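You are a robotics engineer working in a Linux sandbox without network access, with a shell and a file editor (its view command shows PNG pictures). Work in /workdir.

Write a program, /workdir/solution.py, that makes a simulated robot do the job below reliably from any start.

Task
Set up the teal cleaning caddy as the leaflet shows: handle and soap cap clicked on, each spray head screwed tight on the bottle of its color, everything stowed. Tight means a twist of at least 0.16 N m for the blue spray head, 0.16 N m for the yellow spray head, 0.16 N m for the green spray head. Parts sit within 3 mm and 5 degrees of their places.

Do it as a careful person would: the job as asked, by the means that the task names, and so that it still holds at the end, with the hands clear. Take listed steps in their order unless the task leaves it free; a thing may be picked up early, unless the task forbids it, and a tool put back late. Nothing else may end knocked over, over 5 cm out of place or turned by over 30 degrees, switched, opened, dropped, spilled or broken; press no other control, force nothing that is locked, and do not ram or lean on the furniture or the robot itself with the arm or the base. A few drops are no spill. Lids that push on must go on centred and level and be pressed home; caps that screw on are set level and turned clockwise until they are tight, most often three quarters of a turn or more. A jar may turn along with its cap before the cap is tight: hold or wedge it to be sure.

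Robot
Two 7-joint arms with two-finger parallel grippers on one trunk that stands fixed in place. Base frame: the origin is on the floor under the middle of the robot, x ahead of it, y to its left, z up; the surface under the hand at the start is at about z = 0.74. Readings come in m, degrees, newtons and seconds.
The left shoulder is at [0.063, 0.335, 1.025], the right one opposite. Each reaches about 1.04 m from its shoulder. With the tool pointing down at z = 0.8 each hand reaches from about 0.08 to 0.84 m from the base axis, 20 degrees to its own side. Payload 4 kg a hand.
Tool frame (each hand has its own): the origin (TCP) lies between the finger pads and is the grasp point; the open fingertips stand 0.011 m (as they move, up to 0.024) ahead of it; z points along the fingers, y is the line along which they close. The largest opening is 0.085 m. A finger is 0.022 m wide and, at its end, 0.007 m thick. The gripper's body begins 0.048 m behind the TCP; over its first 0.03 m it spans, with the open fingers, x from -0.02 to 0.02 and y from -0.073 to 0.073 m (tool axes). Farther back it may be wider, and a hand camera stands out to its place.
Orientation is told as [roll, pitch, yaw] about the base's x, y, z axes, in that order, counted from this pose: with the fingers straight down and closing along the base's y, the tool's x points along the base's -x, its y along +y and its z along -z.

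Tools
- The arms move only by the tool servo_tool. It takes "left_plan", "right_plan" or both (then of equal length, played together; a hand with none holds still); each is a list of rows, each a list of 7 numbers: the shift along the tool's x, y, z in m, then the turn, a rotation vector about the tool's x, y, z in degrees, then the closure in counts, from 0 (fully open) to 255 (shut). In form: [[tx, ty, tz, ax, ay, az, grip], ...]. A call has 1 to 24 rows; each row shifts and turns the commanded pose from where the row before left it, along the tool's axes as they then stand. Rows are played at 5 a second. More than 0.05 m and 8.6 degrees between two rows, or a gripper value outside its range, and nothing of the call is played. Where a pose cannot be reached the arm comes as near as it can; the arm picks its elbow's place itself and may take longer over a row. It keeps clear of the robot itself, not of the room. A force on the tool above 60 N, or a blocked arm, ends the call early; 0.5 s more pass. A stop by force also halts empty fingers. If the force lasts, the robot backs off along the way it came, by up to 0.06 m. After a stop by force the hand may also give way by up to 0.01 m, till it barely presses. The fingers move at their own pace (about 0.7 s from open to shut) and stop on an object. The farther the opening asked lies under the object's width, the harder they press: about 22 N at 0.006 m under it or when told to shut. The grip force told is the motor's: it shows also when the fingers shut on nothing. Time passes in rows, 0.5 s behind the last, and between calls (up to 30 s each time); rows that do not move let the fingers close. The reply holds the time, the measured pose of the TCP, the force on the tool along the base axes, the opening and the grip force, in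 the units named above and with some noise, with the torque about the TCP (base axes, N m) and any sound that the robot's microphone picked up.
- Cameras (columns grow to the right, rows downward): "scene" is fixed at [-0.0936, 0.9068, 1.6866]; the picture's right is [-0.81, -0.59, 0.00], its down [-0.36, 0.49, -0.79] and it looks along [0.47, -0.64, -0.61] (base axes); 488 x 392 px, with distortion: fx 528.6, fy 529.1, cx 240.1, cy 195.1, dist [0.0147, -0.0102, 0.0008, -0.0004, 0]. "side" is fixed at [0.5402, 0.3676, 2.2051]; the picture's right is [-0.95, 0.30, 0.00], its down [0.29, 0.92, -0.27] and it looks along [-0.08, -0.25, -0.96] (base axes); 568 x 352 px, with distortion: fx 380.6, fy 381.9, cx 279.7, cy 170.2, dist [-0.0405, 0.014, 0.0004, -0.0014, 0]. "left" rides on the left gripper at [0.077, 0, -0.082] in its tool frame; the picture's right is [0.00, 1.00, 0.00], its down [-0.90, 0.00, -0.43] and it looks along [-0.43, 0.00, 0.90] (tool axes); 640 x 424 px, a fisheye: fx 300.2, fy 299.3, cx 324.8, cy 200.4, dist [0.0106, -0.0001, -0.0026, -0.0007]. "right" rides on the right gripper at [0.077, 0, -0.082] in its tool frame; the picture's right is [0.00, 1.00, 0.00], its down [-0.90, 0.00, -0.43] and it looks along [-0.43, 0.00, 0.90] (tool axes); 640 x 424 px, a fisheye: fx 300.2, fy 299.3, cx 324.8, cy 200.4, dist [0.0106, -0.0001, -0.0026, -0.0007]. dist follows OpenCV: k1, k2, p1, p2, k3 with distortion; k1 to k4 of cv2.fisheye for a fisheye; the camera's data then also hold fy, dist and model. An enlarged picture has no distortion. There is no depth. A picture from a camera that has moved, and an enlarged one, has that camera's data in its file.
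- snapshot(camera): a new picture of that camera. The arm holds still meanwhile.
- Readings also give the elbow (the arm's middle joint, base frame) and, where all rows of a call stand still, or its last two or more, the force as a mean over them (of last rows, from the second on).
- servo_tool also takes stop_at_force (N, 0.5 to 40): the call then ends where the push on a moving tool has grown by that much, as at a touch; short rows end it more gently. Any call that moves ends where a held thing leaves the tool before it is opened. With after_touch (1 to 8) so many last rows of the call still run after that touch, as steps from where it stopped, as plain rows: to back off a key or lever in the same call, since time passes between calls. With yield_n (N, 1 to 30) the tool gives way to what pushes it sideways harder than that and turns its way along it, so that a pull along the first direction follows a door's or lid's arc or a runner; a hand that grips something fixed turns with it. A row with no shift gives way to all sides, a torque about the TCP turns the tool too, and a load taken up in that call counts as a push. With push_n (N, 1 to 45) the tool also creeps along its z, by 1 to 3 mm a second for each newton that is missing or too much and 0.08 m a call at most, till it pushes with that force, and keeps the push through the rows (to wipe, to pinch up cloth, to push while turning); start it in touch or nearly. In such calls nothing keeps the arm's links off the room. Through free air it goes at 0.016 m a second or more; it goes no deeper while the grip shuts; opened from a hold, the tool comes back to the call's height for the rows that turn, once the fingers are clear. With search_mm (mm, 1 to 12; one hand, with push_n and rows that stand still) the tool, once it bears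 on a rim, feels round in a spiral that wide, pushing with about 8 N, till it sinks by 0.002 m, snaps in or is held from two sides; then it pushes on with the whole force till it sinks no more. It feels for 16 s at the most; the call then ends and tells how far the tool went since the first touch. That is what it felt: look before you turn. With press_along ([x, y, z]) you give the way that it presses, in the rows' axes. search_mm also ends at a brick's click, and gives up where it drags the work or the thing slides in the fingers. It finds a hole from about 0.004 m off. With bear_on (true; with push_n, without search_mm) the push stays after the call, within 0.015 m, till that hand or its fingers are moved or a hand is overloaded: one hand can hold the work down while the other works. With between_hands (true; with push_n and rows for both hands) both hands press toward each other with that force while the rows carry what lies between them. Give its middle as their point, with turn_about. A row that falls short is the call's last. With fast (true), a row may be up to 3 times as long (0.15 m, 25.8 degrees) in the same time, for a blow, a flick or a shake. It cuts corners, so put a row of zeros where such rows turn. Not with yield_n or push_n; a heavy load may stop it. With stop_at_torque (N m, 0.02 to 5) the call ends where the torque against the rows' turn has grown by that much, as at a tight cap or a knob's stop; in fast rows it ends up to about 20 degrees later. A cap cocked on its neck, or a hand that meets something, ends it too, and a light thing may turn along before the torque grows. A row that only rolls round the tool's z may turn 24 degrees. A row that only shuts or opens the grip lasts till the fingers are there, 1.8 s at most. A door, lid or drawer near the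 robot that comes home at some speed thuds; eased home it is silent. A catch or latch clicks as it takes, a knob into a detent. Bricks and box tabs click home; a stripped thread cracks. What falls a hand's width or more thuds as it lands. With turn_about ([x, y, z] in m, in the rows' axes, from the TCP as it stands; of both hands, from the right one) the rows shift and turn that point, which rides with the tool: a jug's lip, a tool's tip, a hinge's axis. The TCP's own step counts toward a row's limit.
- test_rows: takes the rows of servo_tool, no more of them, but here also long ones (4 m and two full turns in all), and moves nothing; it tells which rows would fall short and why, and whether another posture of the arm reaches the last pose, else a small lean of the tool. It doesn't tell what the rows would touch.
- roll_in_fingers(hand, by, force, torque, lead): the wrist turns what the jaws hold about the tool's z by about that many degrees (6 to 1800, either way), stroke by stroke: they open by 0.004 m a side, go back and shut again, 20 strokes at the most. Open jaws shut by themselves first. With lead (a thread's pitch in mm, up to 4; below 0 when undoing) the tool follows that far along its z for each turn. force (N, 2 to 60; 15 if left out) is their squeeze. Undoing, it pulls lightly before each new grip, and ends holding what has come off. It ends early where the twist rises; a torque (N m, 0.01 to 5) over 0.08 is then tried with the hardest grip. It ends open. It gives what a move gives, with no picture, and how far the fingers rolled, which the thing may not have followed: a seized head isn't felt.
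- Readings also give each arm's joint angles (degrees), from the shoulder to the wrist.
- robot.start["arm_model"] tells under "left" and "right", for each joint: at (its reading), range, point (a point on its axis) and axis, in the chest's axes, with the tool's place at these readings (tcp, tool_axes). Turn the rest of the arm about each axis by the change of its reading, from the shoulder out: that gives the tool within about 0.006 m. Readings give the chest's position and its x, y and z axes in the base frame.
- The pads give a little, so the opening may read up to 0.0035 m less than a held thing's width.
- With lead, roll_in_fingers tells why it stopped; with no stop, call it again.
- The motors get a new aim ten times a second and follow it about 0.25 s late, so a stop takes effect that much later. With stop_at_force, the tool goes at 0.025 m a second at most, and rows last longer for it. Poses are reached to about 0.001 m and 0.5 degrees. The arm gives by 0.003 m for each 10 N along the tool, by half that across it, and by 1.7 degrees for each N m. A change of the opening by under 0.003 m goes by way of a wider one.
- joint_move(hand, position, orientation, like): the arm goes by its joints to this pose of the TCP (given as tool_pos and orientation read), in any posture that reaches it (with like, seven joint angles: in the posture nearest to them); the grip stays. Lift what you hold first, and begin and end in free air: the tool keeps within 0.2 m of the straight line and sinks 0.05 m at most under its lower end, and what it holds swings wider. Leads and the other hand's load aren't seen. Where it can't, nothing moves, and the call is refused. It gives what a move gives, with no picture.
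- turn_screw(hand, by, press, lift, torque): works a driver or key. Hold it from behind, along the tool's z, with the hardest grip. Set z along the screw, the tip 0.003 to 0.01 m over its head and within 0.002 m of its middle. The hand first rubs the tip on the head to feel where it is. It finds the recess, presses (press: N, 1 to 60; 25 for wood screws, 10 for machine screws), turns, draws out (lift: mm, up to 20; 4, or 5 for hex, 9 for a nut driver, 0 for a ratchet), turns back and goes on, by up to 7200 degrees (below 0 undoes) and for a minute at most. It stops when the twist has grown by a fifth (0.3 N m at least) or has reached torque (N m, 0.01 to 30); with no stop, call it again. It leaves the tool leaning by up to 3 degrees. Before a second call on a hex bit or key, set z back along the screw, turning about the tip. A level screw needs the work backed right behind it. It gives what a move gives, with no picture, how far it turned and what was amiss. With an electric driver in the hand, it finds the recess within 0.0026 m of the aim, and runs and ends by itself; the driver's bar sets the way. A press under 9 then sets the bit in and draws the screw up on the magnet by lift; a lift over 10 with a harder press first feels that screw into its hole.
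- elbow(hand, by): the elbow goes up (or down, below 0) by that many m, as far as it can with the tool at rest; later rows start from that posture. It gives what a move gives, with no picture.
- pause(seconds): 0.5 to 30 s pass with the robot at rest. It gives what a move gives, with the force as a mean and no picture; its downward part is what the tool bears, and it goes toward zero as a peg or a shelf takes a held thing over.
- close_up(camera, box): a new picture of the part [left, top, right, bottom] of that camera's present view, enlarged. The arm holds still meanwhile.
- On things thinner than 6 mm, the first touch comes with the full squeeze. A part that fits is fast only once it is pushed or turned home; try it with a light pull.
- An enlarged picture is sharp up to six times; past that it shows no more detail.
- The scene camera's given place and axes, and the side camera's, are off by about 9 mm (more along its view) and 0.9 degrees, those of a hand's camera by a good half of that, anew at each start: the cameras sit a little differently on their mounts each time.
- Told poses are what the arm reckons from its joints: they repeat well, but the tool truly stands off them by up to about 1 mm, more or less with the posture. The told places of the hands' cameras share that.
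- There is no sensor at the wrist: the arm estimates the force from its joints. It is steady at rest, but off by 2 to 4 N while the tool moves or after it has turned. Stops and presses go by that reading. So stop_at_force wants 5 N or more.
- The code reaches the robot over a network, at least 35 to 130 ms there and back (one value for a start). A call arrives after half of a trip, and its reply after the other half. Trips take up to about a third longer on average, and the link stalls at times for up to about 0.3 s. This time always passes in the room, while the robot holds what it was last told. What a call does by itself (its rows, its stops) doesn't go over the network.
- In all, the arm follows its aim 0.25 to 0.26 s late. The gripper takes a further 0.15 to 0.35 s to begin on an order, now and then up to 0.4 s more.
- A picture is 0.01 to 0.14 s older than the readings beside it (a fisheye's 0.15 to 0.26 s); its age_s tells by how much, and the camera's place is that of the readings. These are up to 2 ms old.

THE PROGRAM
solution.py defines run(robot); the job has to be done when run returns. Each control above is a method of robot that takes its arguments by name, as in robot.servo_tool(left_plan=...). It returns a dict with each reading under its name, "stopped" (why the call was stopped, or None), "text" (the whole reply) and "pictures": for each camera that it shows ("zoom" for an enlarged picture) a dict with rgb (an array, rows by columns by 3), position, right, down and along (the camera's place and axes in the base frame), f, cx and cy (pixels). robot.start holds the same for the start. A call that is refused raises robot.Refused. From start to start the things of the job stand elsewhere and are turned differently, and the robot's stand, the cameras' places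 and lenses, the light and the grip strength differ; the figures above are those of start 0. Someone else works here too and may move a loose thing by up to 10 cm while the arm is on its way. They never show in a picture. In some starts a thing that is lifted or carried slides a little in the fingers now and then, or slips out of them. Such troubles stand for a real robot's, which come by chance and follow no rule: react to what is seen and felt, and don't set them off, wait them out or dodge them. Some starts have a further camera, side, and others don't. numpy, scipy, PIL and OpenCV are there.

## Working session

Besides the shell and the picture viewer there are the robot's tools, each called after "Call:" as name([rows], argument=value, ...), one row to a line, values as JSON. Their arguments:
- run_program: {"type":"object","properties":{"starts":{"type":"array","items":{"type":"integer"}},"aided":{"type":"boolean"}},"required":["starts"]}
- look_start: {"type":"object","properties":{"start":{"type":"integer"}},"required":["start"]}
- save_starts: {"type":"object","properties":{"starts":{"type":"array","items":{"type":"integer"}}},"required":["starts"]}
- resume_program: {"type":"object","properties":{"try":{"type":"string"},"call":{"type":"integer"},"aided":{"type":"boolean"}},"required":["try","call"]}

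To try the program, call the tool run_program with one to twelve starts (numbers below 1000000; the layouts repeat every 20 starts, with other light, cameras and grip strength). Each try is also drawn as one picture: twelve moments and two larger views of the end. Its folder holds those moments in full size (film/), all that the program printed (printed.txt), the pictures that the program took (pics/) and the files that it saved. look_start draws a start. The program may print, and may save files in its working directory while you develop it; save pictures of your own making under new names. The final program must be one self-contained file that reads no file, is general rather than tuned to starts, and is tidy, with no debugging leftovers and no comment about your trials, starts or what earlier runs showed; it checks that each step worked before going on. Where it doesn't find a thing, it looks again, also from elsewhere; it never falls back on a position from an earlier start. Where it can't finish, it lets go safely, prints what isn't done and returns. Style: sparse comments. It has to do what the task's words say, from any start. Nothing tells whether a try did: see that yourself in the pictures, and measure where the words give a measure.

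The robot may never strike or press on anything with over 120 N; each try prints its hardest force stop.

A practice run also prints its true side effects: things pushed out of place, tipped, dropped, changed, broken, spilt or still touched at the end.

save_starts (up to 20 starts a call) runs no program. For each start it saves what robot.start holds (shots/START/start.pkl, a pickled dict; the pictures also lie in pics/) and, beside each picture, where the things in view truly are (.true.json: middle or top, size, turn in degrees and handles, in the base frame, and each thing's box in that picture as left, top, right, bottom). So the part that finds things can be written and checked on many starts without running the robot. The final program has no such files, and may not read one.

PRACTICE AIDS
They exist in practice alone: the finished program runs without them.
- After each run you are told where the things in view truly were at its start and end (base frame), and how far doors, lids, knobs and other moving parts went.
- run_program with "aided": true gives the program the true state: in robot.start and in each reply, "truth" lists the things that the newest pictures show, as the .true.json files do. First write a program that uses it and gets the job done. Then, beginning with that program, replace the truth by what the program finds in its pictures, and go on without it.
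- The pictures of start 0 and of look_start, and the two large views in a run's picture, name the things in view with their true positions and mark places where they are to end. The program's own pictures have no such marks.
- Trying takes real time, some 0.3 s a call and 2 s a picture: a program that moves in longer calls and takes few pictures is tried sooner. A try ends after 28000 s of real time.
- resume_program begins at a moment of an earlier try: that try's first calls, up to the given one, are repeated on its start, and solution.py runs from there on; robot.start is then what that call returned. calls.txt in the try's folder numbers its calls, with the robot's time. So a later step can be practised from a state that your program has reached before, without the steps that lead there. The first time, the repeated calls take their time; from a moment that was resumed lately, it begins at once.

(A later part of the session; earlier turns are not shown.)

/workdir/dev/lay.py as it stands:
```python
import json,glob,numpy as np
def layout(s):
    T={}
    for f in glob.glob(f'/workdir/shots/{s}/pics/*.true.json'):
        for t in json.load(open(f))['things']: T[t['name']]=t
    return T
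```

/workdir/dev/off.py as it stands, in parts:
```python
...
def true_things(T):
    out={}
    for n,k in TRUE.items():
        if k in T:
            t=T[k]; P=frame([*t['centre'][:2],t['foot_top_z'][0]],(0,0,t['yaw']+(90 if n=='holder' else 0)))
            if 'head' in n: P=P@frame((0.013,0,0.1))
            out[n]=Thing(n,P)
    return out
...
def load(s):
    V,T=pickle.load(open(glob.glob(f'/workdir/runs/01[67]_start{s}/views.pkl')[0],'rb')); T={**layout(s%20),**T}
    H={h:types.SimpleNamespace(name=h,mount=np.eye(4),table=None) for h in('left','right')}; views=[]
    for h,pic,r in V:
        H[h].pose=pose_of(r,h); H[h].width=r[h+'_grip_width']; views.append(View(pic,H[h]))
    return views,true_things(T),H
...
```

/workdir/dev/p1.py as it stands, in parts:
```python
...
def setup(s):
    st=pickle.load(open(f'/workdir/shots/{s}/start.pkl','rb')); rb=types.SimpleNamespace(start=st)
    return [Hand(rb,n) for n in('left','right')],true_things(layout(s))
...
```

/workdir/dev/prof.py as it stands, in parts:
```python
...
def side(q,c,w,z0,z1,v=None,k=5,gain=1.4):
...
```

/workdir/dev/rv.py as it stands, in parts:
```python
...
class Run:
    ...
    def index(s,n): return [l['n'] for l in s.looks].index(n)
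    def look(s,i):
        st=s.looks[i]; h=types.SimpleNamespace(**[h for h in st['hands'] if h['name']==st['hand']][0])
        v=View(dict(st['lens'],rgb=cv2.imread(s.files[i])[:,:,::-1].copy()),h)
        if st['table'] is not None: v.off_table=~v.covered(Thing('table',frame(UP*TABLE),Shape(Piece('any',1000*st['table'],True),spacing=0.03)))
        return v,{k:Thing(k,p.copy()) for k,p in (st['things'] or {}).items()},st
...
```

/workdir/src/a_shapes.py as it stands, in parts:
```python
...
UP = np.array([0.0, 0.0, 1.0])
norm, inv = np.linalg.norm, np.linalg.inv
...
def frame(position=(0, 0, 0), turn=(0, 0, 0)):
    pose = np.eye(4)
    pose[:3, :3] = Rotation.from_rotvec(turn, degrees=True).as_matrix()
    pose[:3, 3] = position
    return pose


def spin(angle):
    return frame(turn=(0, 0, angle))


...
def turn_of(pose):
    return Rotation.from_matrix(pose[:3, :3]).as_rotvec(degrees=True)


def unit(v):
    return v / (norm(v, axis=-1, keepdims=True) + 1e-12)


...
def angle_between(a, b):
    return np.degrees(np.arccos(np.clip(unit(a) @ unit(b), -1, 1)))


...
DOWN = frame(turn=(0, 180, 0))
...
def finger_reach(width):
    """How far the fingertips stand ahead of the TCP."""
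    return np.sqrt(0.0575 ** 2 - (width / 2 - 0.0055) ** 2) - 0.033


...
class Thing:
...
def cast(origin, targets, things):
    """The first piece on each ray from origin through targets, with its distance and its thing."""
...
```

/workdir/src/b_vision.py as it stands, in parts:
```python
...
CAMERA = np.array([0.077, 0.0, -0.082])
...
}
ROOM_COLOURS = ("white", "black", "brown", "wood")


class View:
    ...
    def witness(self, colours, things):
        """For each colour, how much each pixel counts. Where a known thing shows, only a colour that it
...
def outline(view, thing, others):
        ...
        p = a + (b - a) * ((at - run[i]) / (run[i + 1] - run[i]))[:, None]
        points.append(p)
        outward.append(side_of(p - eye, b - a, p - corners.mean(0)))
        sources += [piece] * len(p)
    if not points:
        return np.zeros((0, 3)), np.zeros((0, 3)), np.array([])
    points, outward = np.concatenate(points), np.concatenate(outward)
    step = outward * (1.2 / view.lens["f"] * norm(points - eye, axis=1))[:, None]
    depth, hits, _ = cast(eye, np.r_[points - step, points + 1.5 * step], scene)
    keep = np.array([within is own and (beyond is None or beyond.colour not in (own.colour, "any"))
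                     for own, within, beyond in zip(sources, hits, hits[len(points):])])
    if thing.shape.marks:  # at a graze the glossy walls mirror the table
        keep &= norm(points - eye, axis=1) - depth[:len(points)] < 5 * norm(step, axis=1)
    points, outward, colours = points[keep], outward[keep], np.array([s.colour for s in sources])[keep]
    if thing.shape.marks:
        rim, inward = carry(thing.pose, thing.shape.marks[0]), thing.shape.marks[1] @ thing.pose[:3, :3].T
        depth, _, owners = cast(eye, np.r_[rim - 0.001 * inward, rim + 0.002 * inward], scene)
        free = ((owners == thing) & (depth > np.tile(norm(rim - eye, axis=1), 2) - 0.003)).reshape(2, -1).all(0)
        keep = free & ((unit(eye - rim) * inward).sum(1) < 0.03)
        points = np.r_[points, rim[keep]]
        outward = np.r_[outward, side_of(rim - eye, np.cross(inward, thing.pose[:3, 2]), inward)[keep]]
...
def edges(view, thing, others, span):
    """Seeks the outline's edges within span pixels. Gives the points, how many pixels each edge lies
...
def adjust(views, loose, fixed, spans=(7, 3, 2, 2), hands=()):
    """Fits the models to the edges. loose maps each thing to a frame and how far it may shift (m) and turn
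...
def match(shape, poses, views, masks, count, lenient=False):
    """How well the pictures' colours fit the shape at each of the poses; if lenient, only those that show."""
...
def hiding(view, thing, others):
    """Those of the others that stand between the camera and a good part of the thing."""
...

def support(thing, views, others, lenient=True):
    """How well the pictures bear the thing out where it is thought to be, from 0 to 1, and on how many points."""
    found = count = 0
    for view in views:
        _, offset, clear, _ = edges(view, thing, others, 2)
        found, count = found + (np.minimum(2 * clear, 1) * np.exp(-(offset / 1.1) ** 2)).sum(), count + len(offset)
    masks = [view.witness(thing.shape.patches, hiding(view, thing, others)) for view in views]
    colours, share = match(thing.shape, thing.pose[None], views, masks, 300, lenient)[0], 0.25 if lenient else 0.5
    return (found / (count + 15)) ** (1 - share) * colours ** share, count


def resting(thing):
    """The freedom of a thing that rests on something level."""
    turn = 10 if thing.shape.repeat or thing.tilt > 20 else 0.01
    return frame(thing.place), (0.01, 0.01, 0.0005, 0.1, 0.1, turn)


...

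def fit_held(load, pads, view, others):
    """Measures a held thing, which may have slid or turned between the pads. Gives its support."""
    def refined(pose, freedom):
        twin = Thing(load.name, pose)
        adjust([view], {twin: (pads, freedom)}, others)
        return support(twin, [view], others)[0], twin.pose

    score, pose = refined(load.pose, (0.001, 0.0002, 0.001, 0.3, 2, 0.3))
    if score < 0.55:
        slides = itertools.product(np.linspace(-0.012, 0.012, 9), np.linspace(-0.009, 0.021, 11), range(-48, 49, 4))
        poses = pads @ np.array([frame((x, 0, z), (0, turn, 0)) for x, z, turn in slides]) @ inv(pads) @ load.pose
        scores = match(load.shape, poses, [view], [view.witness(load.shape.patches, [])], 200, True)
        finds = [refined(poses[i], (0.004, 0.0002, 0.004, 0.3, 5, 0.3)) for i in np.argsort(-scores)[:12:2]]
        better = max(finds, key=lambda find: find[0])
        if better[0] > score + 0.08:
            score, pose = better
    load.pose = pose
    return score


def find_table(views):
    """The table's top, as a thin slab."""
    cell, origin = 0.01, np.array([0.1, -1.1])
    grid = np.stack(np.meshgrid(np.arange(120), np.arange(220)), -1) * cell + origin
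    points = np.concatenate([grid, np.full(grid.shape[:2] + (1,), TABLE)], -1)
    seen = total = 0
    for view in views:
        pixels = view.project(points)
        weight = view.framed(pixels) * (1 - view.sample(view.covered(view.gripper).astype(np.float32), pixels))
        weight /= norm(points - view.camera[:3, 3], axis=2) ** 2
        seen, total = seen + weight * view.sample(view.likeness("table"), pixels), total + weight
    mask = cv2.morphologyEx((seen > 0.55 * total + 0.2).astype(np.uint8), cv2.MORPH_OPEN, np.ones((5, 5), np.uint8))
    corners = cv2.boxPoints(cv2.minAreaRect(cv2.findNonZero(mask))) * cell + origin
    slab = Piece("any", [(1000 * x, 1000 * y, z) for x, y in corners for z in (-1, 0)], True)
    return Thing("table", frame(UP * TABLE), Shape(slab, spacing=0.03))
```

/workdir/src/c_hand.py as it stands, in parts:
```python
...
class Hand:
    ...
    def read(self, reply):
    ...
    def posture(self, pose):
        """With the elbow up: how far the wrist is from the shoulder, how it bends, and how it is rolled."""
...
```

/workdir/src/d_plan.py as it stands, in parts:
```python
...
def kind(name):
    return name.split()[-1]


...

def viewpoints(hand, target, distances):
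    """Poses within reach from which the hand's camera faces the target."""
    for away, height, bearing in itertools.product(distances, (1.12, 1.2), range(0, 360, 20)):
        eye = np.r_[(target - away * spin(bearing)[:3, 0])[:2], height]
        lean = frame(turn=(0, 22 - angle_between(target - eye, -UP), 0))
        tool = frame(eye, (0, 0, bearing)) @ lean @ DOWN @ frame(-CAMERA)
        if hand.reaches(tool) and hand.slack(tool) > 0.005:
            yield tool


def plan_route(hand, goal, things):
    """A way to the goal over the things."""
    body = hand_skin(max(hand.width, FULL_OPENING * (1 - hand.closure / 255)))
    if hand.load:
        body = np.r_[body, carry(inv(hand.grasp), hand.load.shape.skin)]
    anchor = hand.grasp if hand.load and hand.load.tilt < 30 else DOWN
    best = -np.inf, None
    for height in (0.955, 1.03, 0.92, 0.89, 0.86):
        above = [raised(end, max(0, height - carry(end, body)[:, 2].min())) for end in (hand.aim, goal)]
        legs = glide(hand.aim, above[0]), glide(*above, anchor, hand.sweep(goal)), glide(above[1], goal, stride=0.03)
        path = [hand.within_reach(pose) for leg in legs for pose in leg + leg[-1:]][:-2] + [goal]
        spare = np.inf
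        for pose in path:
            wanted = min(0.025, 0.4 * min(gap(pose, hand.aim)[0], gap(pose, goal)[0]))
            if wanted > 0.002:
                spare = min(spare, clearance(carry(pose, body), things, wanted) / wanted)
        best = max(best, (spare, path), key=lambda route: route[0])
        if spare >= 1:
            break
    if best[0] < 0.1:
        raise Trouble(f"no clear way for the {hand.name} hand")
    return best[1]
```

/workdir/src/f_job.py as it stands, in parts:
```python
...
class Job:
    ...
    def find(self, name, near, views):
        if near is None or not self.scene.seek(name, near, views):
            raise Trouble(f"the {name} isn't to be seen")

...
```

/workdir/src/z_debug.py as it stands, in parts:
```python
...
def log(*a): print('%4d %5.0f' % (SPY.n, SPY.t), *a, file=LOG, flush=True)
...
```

View /workdir/dev/t.png

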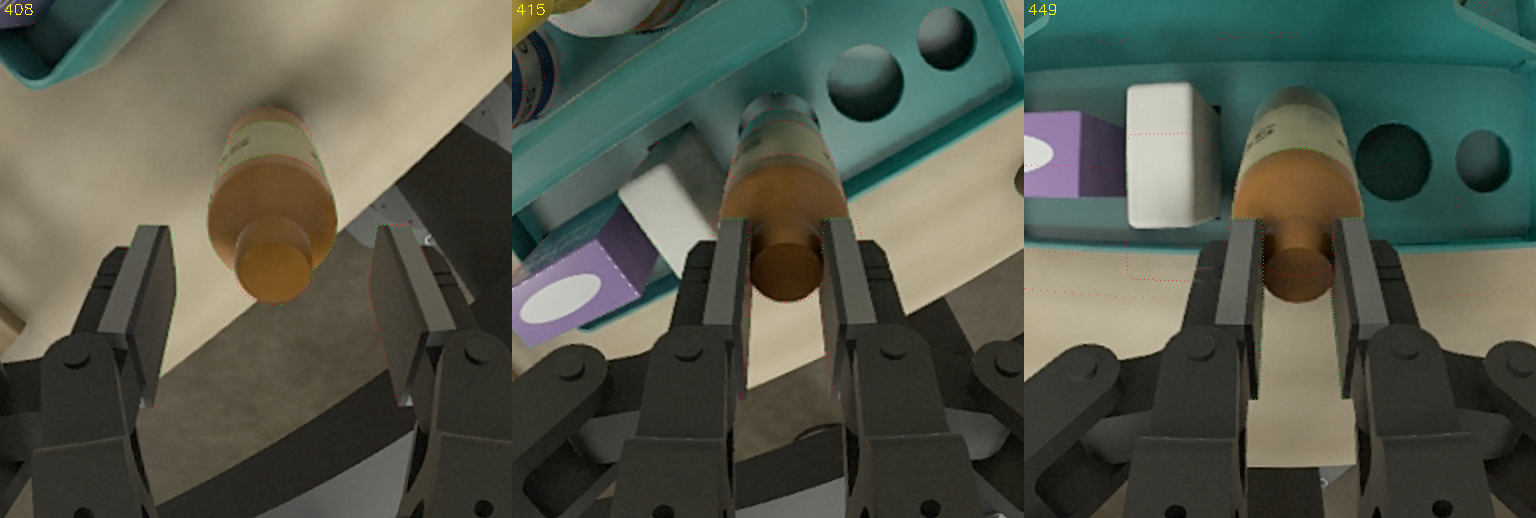

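```bash
cd /workdir/runs && for d in 017_start*; do echo $d $(stat -c '%y' $d/views.pkl | cut -c12-22) $(ls -t $d/pics/*.png | head -1 | xargs stat -c '%y' | cut -c12-22) $(ls -tr $d/pics/*.png | head -1 | xargs stat -c '%y' | cut -c12-22) $(stat -c '%w' $d | cut -c12-22); done; ls 024_start2; tail -3 024_start2/calls.txt; awk '{print $3}' 024_start2/calls.txt | sort | uniq -c | sort -rn | head; head -5 024_start2/calls.txt; ls 024_start2/pics | wc -l
```

```text
017_start40 06:51:55.10 00:00:00.00 00:00:00.00 06:50:55.18
017_start42 06:51:51.90 00:00:00.00 00:00:00.00 06:50:56.25
017_start43 06:52:15.98 00:00:00.00 00:00:00.00 06:51:27.54
017_start46 06:51:46.45 00:00:00.00 00:00:00.00 06:50:55.63
017_start47 06:52:17.10 00:00:00.00 00:00:00.00 06:51:29.57
017_start48 06:52:27.34 00:00:00.00 00:00:00.00 06:51:29.71
017_start50 06:52:53.73 00:00:00.00 00:00:00.00 06:52:03.77
017_start53 06:52:51.44 00:00:00.00 00:00:00.00 06:52:01.36
017_start54 06:52:50.99 00:00:00.00 00:00:00.00 06:51:59.42
017_start55 06:52:49.34 00:00:00.00 00:00:00.00 06:52:03.14
017_start56 06:51:48.21 00:00:00.00 00:00:00.00 06:50:53.55
017_start58 06:52:11.77 00:00:00.00 00:00:00.00 06:51:25.48
calls.txt
film
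film.png
log.txt
pics
printed.txt
solution.py
state.pkl
454 949.0 s servo_tool
455 954.5 s servo_tool
456 957.9 s joint_move
    456 s
1 2.2 s joint_move
2 2.3 s snapshot
3 4.9 s joint_move
4 5.0 s snapshot
5 11.4 s joint_move
86
```

```bash
cd /workdir/runs && ls -l --time-style=full-iso 024_start2/pics/*.png | awk '{print substr($7,1,10), $9}' | sed 's/024_start2.pics.//' | head -70 | column -c 200; grep -n "snapshot" 024_start2/calls.txt | head -5
```

```text
2:2 2.3 s snapshot
4:4 5.0 s snapshot
6:6 11.5 s snapshot
8:8 15.4 s snapshot
10:10 17.9 s snapshotbash: column: command not found
```

```bash
cd /workdir
cat dev/q2.py; cat dev/t8.py; cat dev/p1.py; grep -E "^ *[0-9]+ +[0-9]+ (FIT|TIGHTEN|END)" runs/024_start2/log.txt runs/020_start2/log.txt | cut -d: -f2 | tr '\n' ';'
```

```text
from rv import *
rng=np.random.default_rng(0); res={}
for name in sys.argv[2:]:
    R=Run(name)
    for i in range(0,len(R.looks),int(sys.argv[1])):
        if not R.looks[i]['things']: continue
        v,T,st=R.look(i); held=[h['load'] for h in st['hands']]
        for n,t in T.items():
            if n in('stand','holder','leaflet') or n in held or norm((t.middle-v.tool[:3,3])[:2])>0.2: continue
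            O=[x for x in T.values() if x is not t]
            for neg in (0,1):
                tw=Thing(n,t.pose)
                if neg:
                    if n in st['seats']: continue
                    d=rng.uniform(.025,.1)*spin(rng.uniform(0,360))[:3,0]; tw.pose=frame(d)@t.pose
                    if n!='caddy' and 'head' not in n and n!='handle' and clearance(carry(tw.pose,tw.shape.points[:80])+UP*.002,O,.002)<.001: continue
                adjust([v],{tw:resting(tw)},O); s,c=support(tw,[v],O)
                if neg and norm(tw.place-t.place)<.004: continue
                if c>=40: res.setdefault((kind(n),neg),[]).append((s,c,st['n'],name[:3],*support.parts))
for k in sorted(res):
    r=sorted(res[k],reverse=bool(k[1])); print(k,len(r),'med %.2f'%np.median([x[0] for x in r]),' '.join('%.2f(%d @%d/%s e%.2f c%.2f)'%x for x in r[:3]))
from off import *
np.set_printoptions(linewidth=200,suppress=True)
ORDER=['caddy','handle','blue head','yellow head','green head','blue bottle','yellow bottle','green bottle','dryer box','soap','bag roll','brush','leaflet','eraser','soap cap']
for s in map(int,sys.argv[1:]):
    t0=time.time(); V,T,H=load(s); hands=list(H.values())
    for h in hands: find_mount([v for v in V if v.hand is h])
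    F=[]; tb=find_table(V); [setattr(v,"off_table",~v.covered(tb)) for v in V]; out=[]; c=tb.shape.corners; area=(c[:,0].min(),c[:,0].max(),c[:,1].min(),c[:,1].max())
    for n in ORDER:
        z=TABLE+(0.12 if 'head' in n else 0.006 if n=='handle' else 0)
        t,sc=search(n,frame((0,0,z)),area,V,F); F.append(t)
        if n=='caddy': adjust(V,{t:resting(t)},[],(3,2,2),hands)
        e=1000*norm(t.place-T[n].place) if n in T else -1; rp=t.shape.repeat
        ey=abs((yaw_of(t.pose)-yaw_of(T[n].pose)+rp/2)%rp-rp/2) if rp and n in T else 0
        other=max([b for a,b in search.all if norm(a.place-t.place)>0.01 or (rp==360 and abs(wrap(yaw_of(a.pose)-yaw_of(t.pose)))>20)]+[0])
        out.append('%s%s %.2f/%.2f'%(n[0]+n.split()[-1][:2],' **%.0fmm %.0fd'%(e,ey) if e>4 or ey>4 else '',sc,other))
    print(s,'%.0fs'%(time.time()-t0),' '.join(out).replace('0.','.'),F[12].place[:2].round(3),round(yaw_of(F[12].pose)),round(area[1],2),flush=True)
from off import *
np.set_printoptions(linewidth=200,suppress=True)
SEQ=['handle','blue bottle','yellow bottle','green bottle','blue head','yellow head','green head','dryer box','eraser','soap','soap cap','bag roll','brush']
def setup(s):
    st=pickle.load(open(f'/workdir/shots/{s}/start.pkl','rb')); rb=types.SimpleNamespace(start=st)
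    return [Hand(rb,n) for n in('left','right')],true_things(layout(s))
if __name__=='__main__':
  for s in map(int,sys.argv[1:]):
    hands,T=setup(s); out=[]; t0=time.time()
    for n in SEQ:
        if n not in T: out.append(n+' unknown'); continue
        t=T[n]; pl=place_of(n); host=T[pl.host]; others=[x for x in T.values() if x is not t]
        c,p=plan_move(hands,t,host,pl,0.108 if 'head' in n else 0.04,others)
        if not np.isfinite(c): out.append('**'+n); t.pose=host.pose@pl.seat; continue
        pitch=angle_between(p.tool[:3,2],-UP); t.pose=host.pose@p.seat
        if 'head' in n: t.pose=host.pose@frame(UP*.1205)@spin(-90)
        if 'bottle' in n: t.pose=host.pose@pl.seat
        if c>1.0 or n=='eraser': out.append('%s %s%.1f p%.0f w%.0f r%.0f'%(n[0]+kind(n)[:2],p.hand.name[0],c,pitch,p.width*1000,1000*room(host.pose@p.seat@p.grasp,p.width+.006,others)))
    print(s,'%.0fs'%(time.time()-t0),'|'.join(out),flush=True)
 123     0 FIT blue head; 150   275 TIGHTEN blue head; 206   418 FIT yellow head; 230   458 TIGHTEN yellow head; 268   565 FIT green head; 297   618 TIGHTEN green head; 352   774 FIT dryer box; 376   814 FIT eraser; 400   855 FIT soap; 428   908 FIT soap; 441   930 FIT soap; 456   958 END cpu 33;  14    61 FIT handle;  43   109 FIT blue bottle;  70   153 FIT yellow bottle;  97   194 FIT green bottle; 123   232 FIT blue head; 133   249 END cpu 68;
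```

```bash
cd /workdir && export OMP_NUM_THREADS=1 OPENBLAS_NUM_THREADS=1 && python3 - <<'E'
import re
s=open('src/b_vision.py').read()
a=s.index('def support(thing'); b=s.index('def resting(')
s=s[:a]+'''def agreement(thing, views, others):
    """The share of the thing's outline that shows where it should, and the points in it. Edges that run
    along a shift would fit anyway, so the worst direction counts most."""
    _, offsets, clear, gain = map(np.concatenate, zip(*[edges(view, thing, others, 2) for view in views]))
    found = np.minimum(2 * clear, 1) * np.exp(-(offsets / 1.1) ** 2)
    overall = found.sum() / (len(found) + 15)
    weights = (DIRECTIONS @ unit(gain).T) ** 4
    return np.sqrt(overall * ((weights @ found + 5 * overall) / (weights.sum(1) + 5)).min()), len(found)


def support(thing, views, others, lenient=True):
    """How well the pictures bear the thing out where it is thought to be, from 0 to 1, and on how many points."""
    outlines, count = agreement(thing, views, others)
    masks = [view.witness(thing.shape.patches, hiding(view, thing, others)) for view in views]
    colours, share = match(thing.shape, thing.pose[None], views, masks, 300, lenient)[0], 0.25 if lenient else 0.5
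    support.parts = outlines, colours
    return outlines ** (1 - share) * colours ** share, count


'''+s[b:]
s=s.replace('''ROOM_COLOURS = ("white", "black", "brown", "wood")
''','''ROOM_COLOURS = ("white", "black", "brown", "wood")
DIRECTIONS = unit(np.array(list(itertools.product(range(-2, 3), range(-2, 3), range(2)))[::1], float))
''')
open('src/b_vision.py','w').write(s)
E
cd dev && sed -i 's/rng.uniform(.025,.1)/np.exp(rng.uniform(np.log(.008),np.log(.1)))/; s/if n in st\[.seats.\]: continue/if n in st["seats"]: continue/' q2.py && sed -i 's/if not R.looks\[i\]\[.things.\]: continue/if not R.looks[i]["things"] or R.looks[i]["n"]>421: continue/' q2.py && time python3 q2.py 2 020_start2 024_start2
```

```text
('bottle', 0) 38 med 0.51 0.30(175 @415/024 e0.32 c0.27) 0.34(136 @394/024 e0.36 c0.28) 0.34(129 @239/024 e0.37 c0.28)
('bottle', 1) 4 med 0.05 0.08(260 @100/020 e0.05 c0.36) 0.05(257 @48/020 e0.05 c0.05) 0.04(234 @73/020 e0.02 c0.21)
('box', 0) 12 med 0.61 0.54(66 @415/024 e0.61 c0.37) 0.55(60 @404/024 e0.67 c0.30) 0.58(88 @285/024 e0.57 c0.62)
('box', 1) 6 med 0.10 0.22(88 @285/024 e0.16 c0.65) 0.14(82 @305/024 e0.10 c0.37) 0.12(120 @24/020 e0.08 c0.42)
('brush', 0) 2 med 0.59 0.49(65 @355/024 e0.45 c0.64) 0.69(54 @90/020 e0.65 c0.82)
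('brush', 1) 1 med 0.01 0.01(43 @90/020 e0.01 c0.07)
('caddy', 0) 18 med 0.67 0.22(110 @366/024 e0.19 c0.38) 0.45(178 @376/024 e0.45 c0.44) 0.48(85 @385/024 e0.45 c0.57)
('caddy', 1) 17 med 0.11 0.50(108 @90/020 e0.45 c0.70) 0.27(137 @297/024 e0.23 c0.43) 0.25(86 @366/024 e0.21 c0.38)
('eraser', 0) 5 med 0.45 0.37(80 @239/024 e0.57 c0.10) 0.42(56 @219/024 e0.51 c0.23) 0.45(64 @230/024 e0.63 c0.16)
('eraser', 1) 4 med 0.09 0.16(43 @285/024 e0.12 c0.41) 0.09(82 @376/024 e0.08 c0.16) 0.09(87 @230/024 e0.06 c0.29)
('handle', 0) 5 med 0.71 0.62(52 @305/024 e0.62 c0.63) 0.64(195 @17/020 e0.57 c0.90) 0.71(59 @64/020 e0.70 c0.74)
('handle', 1) 1 med 0.03 0.03(144 @17/020 e0.03 c0.03)
('head', 0) 39 med 0.59 0.23(41 @107/020 e0.18 c0.49) 0.39(154 @100/020 e0.45 c0.24) 0.40(180 @55/020 e0.42 c0.32)
('head', 1) 15 med 0.07 0.20(167 @274/024 e0.17 c0.34) 0.19(159 @127/024 e0.15 c0.42) 0.12(160 @127/020 e0.09 c0.24)
('roll', 0) 2 med 0.57 0.56(117 @24/020 e0.59 c0.48) 0.59(113 @17/020 e0.60 c0.56)
('roll', 1) 2 med 0.03 0.04(117 @24/020 e0.04 c0.07) 0.02(113 @17/020 e0.02 c0.07)
('soap', 0) 9 med 0.73 0.58(146 @404/024 e0.53 c0.76) 0.71(67 @36/020 e0.67 c0.85) 0.72(67 @30/020 e0.67 c0.86)
('soap', 1) 7 med 0.04 0.07(144 @404/024 e0.04 c0.48) 0.06(151 @55/020 e0.04 c0.16) 0.04(166 @376/024 e0.03 c0.10)
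real	0m26.266s
user	0m25.650s
sys	0m0.286s
```

```bash
cd /workdir/dev && export OMP_NUM_THREADS=1 OPENBLAS_NUM_THREADS=1 && K=1.2 python3 rv.py 024_start2 366 376 && cp t.png /tmp/a.png && K=1.2 python3 rv.py 020_start2 90 107 && python3 -c "
import cv2,numpy as np
cv2.imwrite('t.png',np.vstack([cv2.imread('/tmp/a.png'),cv2.imread('t.png')]))"; sed -n '/ 36[0-9] /p' ../runs/024_start2/log.txt | cut -c1-170 | grep -v travel | head
```

```text
 179   361   stroke left [557.3  46.7 864.5] 21.55 -98.45 35 -> None z 864.7 lag [ 5.8 -2.8 23.2] w 19.5/40 F [-1.8  1.5 31.6]
 180   366   stroke left [557.3  46.7 868.7] -98.25 114.8 0 -> None z 869.4 lag [1.3 0.7 0.7] w 19.5/40 F [-2.6  1.1  0.3]
 181   368   stroke left [557.3  46.7 864.7] 114.4 106.4 35 -> None z 864.7 lag [ 5.3 -0.5 23.2] w 19.5/40 F [-2.   3.  31.8]
 360   789   jaws right 0.0268 -> None lag [ 0.2 -0.1  0.2] w 29.6/12 F [ 1.1 -2.4  1.1]
 366   801   measure caddy -> (0.3523 110) by [0.1 0.4 0.1] -0.1 err [-0.3  1.3 -0.8] yaw -0.1 tilt 0.0/0
 366   801   measure_load right -> 0.7077 dryer box base [-0.1  0.   0.3] turn [-0.   0.2  0. ] err [-0.6 -1.5 -0.9] yaw -0.0 tilt 0.1/0
 368   805   feel right [464.8  79.5 886.3] -> False lag [ 0.  -0.1  0.6] w 29.6/11 F [0.5 0.  0.2]
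```

View /workdir/dev/t.png

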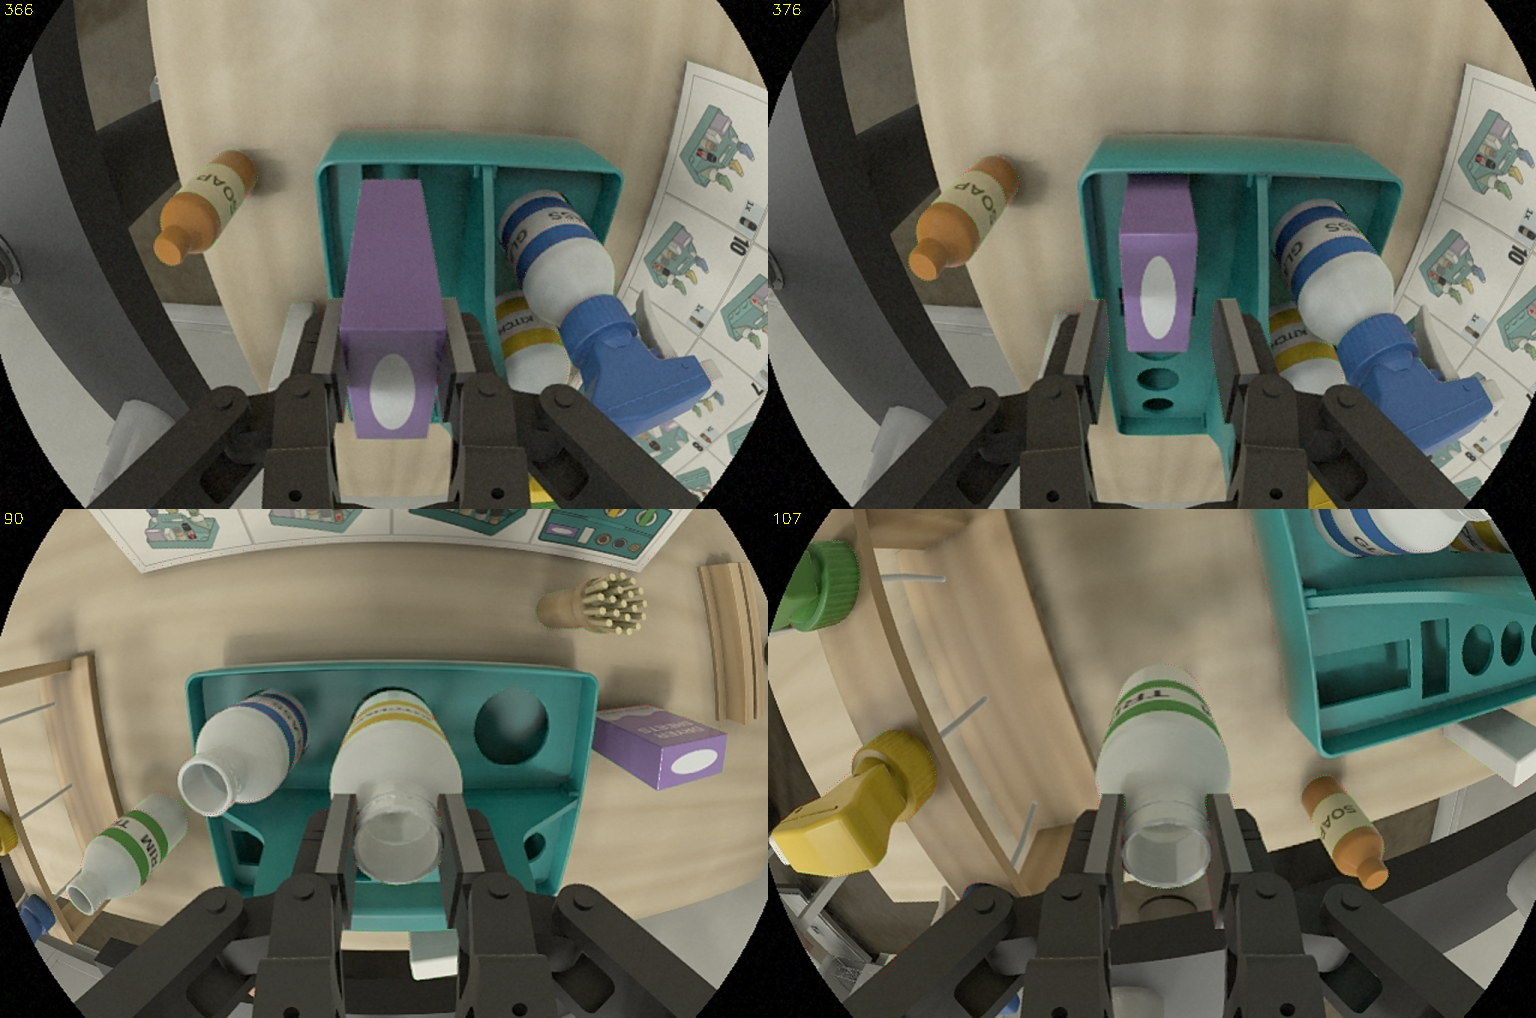

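```bash
cd /workdir && export OMP_NUM_THREADS=1 OPENBLAS_NUM_THREADS=1 && cat > dev/q3.py <<'E'
from rv import *
np.set_printoptions(precision=2,suppress=True,linewidth=200)
rng=np.random.default_rng(0); E=[];S=[];N=[]
for name in sys.argv[2:]:
    R=Run(name)
    for i in range(0,len(R.looks),int(sys.argv[1])):
        st=R.looks[i]
        if not st['things'] or 'cleaning caddy' not in st['truth'] or (name[:3]=='024' and st['n']>421): continue
        v,T,st=R.look(i); t=T['caddy']; O=[x for x in T.values() if x is not t]
        if norm((t.middle-v.tool[:3,3])[:2])>0.16: continue
        tr=true_things(st['truth'])['caddy']
        tw=Thing('caddy',frame(np.r_[rng.normal(size=2)*.001,0])@t.pose); adjust([v],{tw:resting(tw)},O); s,c=support(tw,[v],O)
        d=inv(tr.pose)@tw.pose; E.append([*(1000*d[:2,3]),turn_of(d)[2]]); S.append((round(s,2),c,st['n']))
        tw=Thing('caddy',t.pose@frame(np.exp(rng.uniform(np.log(.006),np.log(.05)))*spin(90*rng.integers(4))[:3,0])); adjust([v],{tw:resting(tw)},O); s,c=support(tw,[v],O)
        if norm(tw.place-t.place)>.003: N.append((round(s,2),c,st['n']))
E=np.array(E); print(len(E),'mean',E.mean(0),'sd',E.std(0),'max',abs(E).max(0)); f=lambda L:' '.join('%.2f(%d@%d)'%x for x in L)
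print('pos med %.2f'%np.median([s[0] for s in S]),f(sorted(S)[:6])); print('neg',len(N),f(sorted(N)[::-1][:6]))
E
cd dev; python3 q3.py 1 020_start2 024_start2; cd ..; python3 - <<'E'
s=open('src/b_vision.py').read()
old=s[s.index("    if thing.shape.marks:  # at a graze"):s.index("    if thing.shape.marks:\n        rim")]
new='''    colours = np.array([s.colour for s in sources], object)
    if thing.shape.marks:  # at a graze the glossy walls mirror the table; their tops show light against the deck
        behind = depth.reshape(2, -1) - norm(points - eye, axis=1)
        lip = (hits[:len(points)] == sources) & (owners[len(points):] == thing) & (behind[1] > 0.012)
        keep = (keep | lip) & (behind[0] > -5 * norm(step, axis=1))
        colours[lip] = "rim"
    points, outward, colours = points[keep], outward[keep], colours[keep]
'''
s=s.replace(old,new).replace("depth, hits, _ = cast(eye, np.r_[points - step","depth, hits, owners = cast(eye, np.r_[points - step")
open('src/b_vision.py','w').write(s)
E
cd dev; python3 q3.py 1 020_start2 024_start2
```

```text
39 mean [-0.09 -0.19  0.05] sd [0.52 0.33 0.23] max [1.12 0.73 0.5 ]
pos med 0.67 0.23(92@366) 0.40(101@370) 0.45(178@376) 0.48(86@385) 0.50(95@268) 0.50(146@206)
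neg 28 0.36(88@366) 0.34(117@123) 0.30(190@390) 0.30(172@224) 0.29(191@138) 0.28(192@234)
39 mean [-0.11 -0.18  0.08] sd [0.46 0.32 0.24] max [1.12 1.12 0.57]
pos med 0.68 0.48(145@366) 0.51(140@370) 0.51(218@376) 0.55(124@385) 0.56(141@415) 0.57(129@394)
neg 30 0.38(126@380) 0.31(157@123) 0.31(106@366) 0.30(190@390) 0.30(172@224) 0.29(191@138)
```

```bash
cd /workdir && export OMP_NUM_THREADS=1 OPENBLAS_NUM_THREADS=1 && cat > dev/q4.py <<'E'
from rv import *
np.set_printoptions(precision=1,suppress=True,linewidth=200)
rng=np.random.default_rng(0); P={};N={}
for name in sys.argv[1:]:
    R=Run(name)
    for i in range(len(R.looks)):
        st=R.looks[i]; h=[h for h in st['hands'] if h['name']==st['hand']][0]
        if not h['load'] or (name[:3]=='024' and st['n']>421): continue
        v,T,st=R.look(i); t=T[h['load']]; O=[x for x in T.values() if x is not t]; pads=v.tool@frame(UP*(finger_reach(h['width'])-.008))
        def fit(pose):
            tw=Thing(t.name,pose); adjust([v],{tw:(pads,(0.001, 0.0002, 0.001, 0.3, 2, 0.3))},O); return tw,agreement(tw,[v],O)[0]
        tw,s=fit(t.pose); P.setdefault(kind(t.name),[]).append('%.2f/%.1f'%(s,1000*norm(tw.place-t.place)))
        for k in range(12):
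            sl=frame((rng.normal()*.002,0,rng.uniform(-.01,0)),(0,rng.normal()*5,0)); t2,s2=fit(pads@sl@inv(pads)@t.pose); e=1000*(t2.place-tw.place)
            if norm(e[:2])>1.5 or abs(e[2])>2.5: N.setdefault(kind(t.name),[]).append((s2,s2/s,norm(e[:2]),e[2],1000*norm(t2.place-(pads@sl@inv(pads)@t.pose)[:3,3])))
for k in P: print(k,' '.join(P[k]),'| neg',len(N.get(k,[])),' '.join('%.2f r%.2f xy%.1f z%.1f mv%.1f;'%x for x in sorted(N.get(k,[]))[::-1][:4]))
E
cd dev; python3 q4.py 020_start2 024_start2
```

```text
handle 0.52/2.0 0.51/0.1 0.56/0.5 | neg 35 0.56 r1.00 xy4.3 z0.8 mv0.2; 0.55 r0.97 xy6.0 z1.1 mv2.8; 0.52 r0.92 xy9.0 z2.5 mv0.5; 0.52 r0.99 xy4.8 z1.8 mv2.0;
bottle 0.58/0.1 0.64/0.1 0.62/0.1 0.59/0.8 0.62/0.1 0.63/0.1 0.61/0.8 0.63/0.1 0.61/0.1 | neg 90 0.48 r0.78 xy1.1 z2.7 mv0.7; 0.48 r0.76 xy0.8 z2.8 mv8.9; 0.48 r0.75 xy0.3 z2.9 mv4.9; 0.44 r0.70 xy0.7 z4.1 mv3.2;
head 0.58/0.5 0.59/0.3 0.56/0.5 0.60/0.5 0.39/0.3 0.41/0.3 | neg 63 0.49 r1.18 xy2.0 z1.6 mv0.2; 0.46 r1.20 xy2.5 z2.4 mv0.6; 0.46 r0.76 xy1.9 z3.7 mv2.9; 0.44 r0.73 xy1.8 z4.7 mv1.3;
box 0.72/0.3 0.50/0.3 | neg 20 0.52 r1.04 xy5.1 z1.7 mv4.5; 0.46 r0.92 xy2.3 z0.5 mv5.3; 0.40 r0.79 xy9.2 z3.8 mv0.6; 0.39 r0.77 xy9.6 z4.0 mv1.1;
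eraser 0.39/0.2 0.39/0.1 | neg 24 0.34 r0.88 xy4.9 z0.5 mv1.2; 0.34 r0.88 xy3.0 z0.9 mv2.5; 0.34 r0.86 xy9.1 z3.2 mv0.3; 0.31 r0.80 xy9.9 z4.9 mv1.6;
soap 0.17/3.7 | neg 12 0.29 r1.73 xy5.7 z3.3 mv2.2; 0.27 r1.66 xy4.2 z5.0 mv3.1; 0.26 r1.58 xy4.7 z4.8 mv3.0; 0.26 r1.56 xy0.2 z6.6 mv0.2;
```

```bash
cd /workdir && export OMP_NUM_THREADS=1 OPENBLAS_NUM_THREADS=1 && python3 - <<'E'
s=open('src/b_vision.py').read()
a=s.index('def fit_held('); b=s.index('def find_table(')
s=s[:a]+'''def fit_held(load, pads, views, others):
    """Measures a held thing that may have slid or turned between the pads; the last view is from the side."""
    slides = itertools.product(np.linspace(-0.012, 0.012, 9), np.linspace(-0.009, 0.024, 12), range(-60, 61, 4))
    poses = pads @ np.array([frame((x, 0, z), (0, turn, 0)) for x, z, turn in slides]) @ inv(pads) @ load.pose
    scores = match(load.shape, poses, views, [view.witness(load.shape.patches, []) for view in views], 200, True)
    twins = [Thing(load.name, pose) for pose in (load.pose, *poses[np.argsort(-scores)[:15:3]])]
    for twin in twins:
        adjust(views[-1:], {twin: (pads, (0.004, 0.0001, 0.004, 0.1, 5, 0.1))}, others, (7, 3))
        adjust(views, {twin: (pads, (0.002, 0.0002, 0.002, 0.3, 2, 0.3))}, others, (3, 2, 2))
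    score, best = max(((support(twin, views, others)[0], twin) for twin in twins), key=lambda find: find[0])
    return best.pose, score


'''+s[b:]
open('src/b_vision.py','w').write(s)

s=open('src/d_plan.py').read()
a=s.index('def viewpoints('); b=s.index('def plan_route(')
s=s[:a]+'''def facing(target, away, height, bearing):
    """The pose at which the camera looks at the target, along that bearing and from that far off."""
    eye = np.r_[(target - away * spin(bearing)[:3, 0])[:2], height]
    lean = frame(turn=(0, 20 - angle_between(target - eye, -UP), 0))
    return frame(eye, (0, 0, bearing)) @ lean @ DOWN @ frame(-CAMERA)


'''+s[b:]
open('src/d_plan.py','w').write(s)
E
cd dev && cat > p3.py <<'E'
from p1 import *
hands,T=setup(0)
for h in hands:
    w=hands[h is hands[0]]
    for x,y,z in ((0.45,0,1.02),(0.5,0.05,1.02),(0.55,0.1,1.02)):
      for away,height in ((0.32,1.12),(0.32,1.17),(0.38,1.15)):
        print(h.name,x,y,away,height,end=': ')
        for b in (-30,-15,0,15,30):
            tool=facing(np.array([x,h.side*y,z]),away,height,h.side*(90-b)); L,bend,roll=w.posture(tool)
            print('%.2f/%.0f/%.0f/%.2f'%(L,bend,roll,tool[2,3]),end=' ')
        print()
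    break
E
python3 p3.py; python3 - <<'E'
import sys; sys.path.insert(0,'/workdir/dev')
from lay import layout
for s in range(20):
    T=layout(s); c=T['cleaning caddy']; print(s,[round(v,2) for v in c['centre'][:2]],round(c['yaw']),end=' | ')
E
```

```text
left 0.45 0 0.32 1.12: 0.69/118/-67/1.13 0.60/103/-63/1.13 0.50/91/-63/1.13 0.42/81/-67/1.13 0.34/71/-79/1.13 
left 0.45 0 0.32 1.17: 0.70/121/-73/1.17 0.62/105/-71/1.17 0.54/93/-74/1.17 0.46/83/-81/1.17 0.40/73/-98/1.17 
left 0.45 0 0.38 1.15: 0.73/133/-81/1.16 0.64/112/-65/1.16 0.54/100/-64/1.16 0.45/92/-66/1.16 0.37/89/-74/1.16 
left 0.5 0.05 0.32 1.12: 0.73/124/-84/1.13 0.63/101/-70/1.13 0.53/86/-70/1.13 0.44/73/-74/1.13 0.36/56/-87/1.13 
left 0.5 0.05 0.32 1.17: 0.75/130/-93/1.17 0.66/104/-79/1.17 0.57/89/-81/1.17 0.49/76/-89/1.17 0.43/60/-108/1.17 
left 0.5 0.05 0.38 1.15: 0.77/132/-90/1.16 0.67/110/-73/1.16 0.56/95/-70/1.16 0.46/83/-74/1.16 0.38/72/-86/1.16 
left 0.55 0.1 0.32 1.12: 0.78/124/-93/1.13 0.67/102/-79/1.13 0.57/83/-76/1.13 0.47/66/-80/1.13 0.40/46/-92/1.13 
left 0.55 0.1 0.32 1.17: 0.79/126/-94/1.17 0.70/107/-88/1.17 0.61/87/-88/1.17 0.52/70/-96/1.17 0.46/53/-115/1.17 
left 0.55 0.1 0.38 1.15: 0.81/128/-91/1.16 0.71/111/-84/1.16 0.59/91/-77/1.16 0.49/76/-80/1.16 0.40/59/-94/1.16 
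0 [0.5, 0.03] 6 | 1 [0.59, -0.04] -92 | 2 [0.51, -0.04] -90 | 3 [0.54, 0.05] -156 | 4 [0.48, 0.1] -5 | 5 [0.58, 0.04] 88 | 6 [0.56, 0.02] -92 | 7 [0.64, 0.1] -84 | 8 [0.67, 0.04] -90 | 9 [0.5, -0.1] -91 | 10 [0.62, 0.01] 88 | 11 [0.56, 0.11] -94 | 12 [0.51, 0.07] -90 | 13 [0.63, 0.04] -12 | 14 [0.54, 0.04] -89 | 15 [0.54, 0.03] -84 | 16 [0.58, 0.11] -155 | 17 [0.53, -0.11] -87 | 18 [0.61, -0.09] -90 | 19 [0.55, 0.01] -175 | 
```

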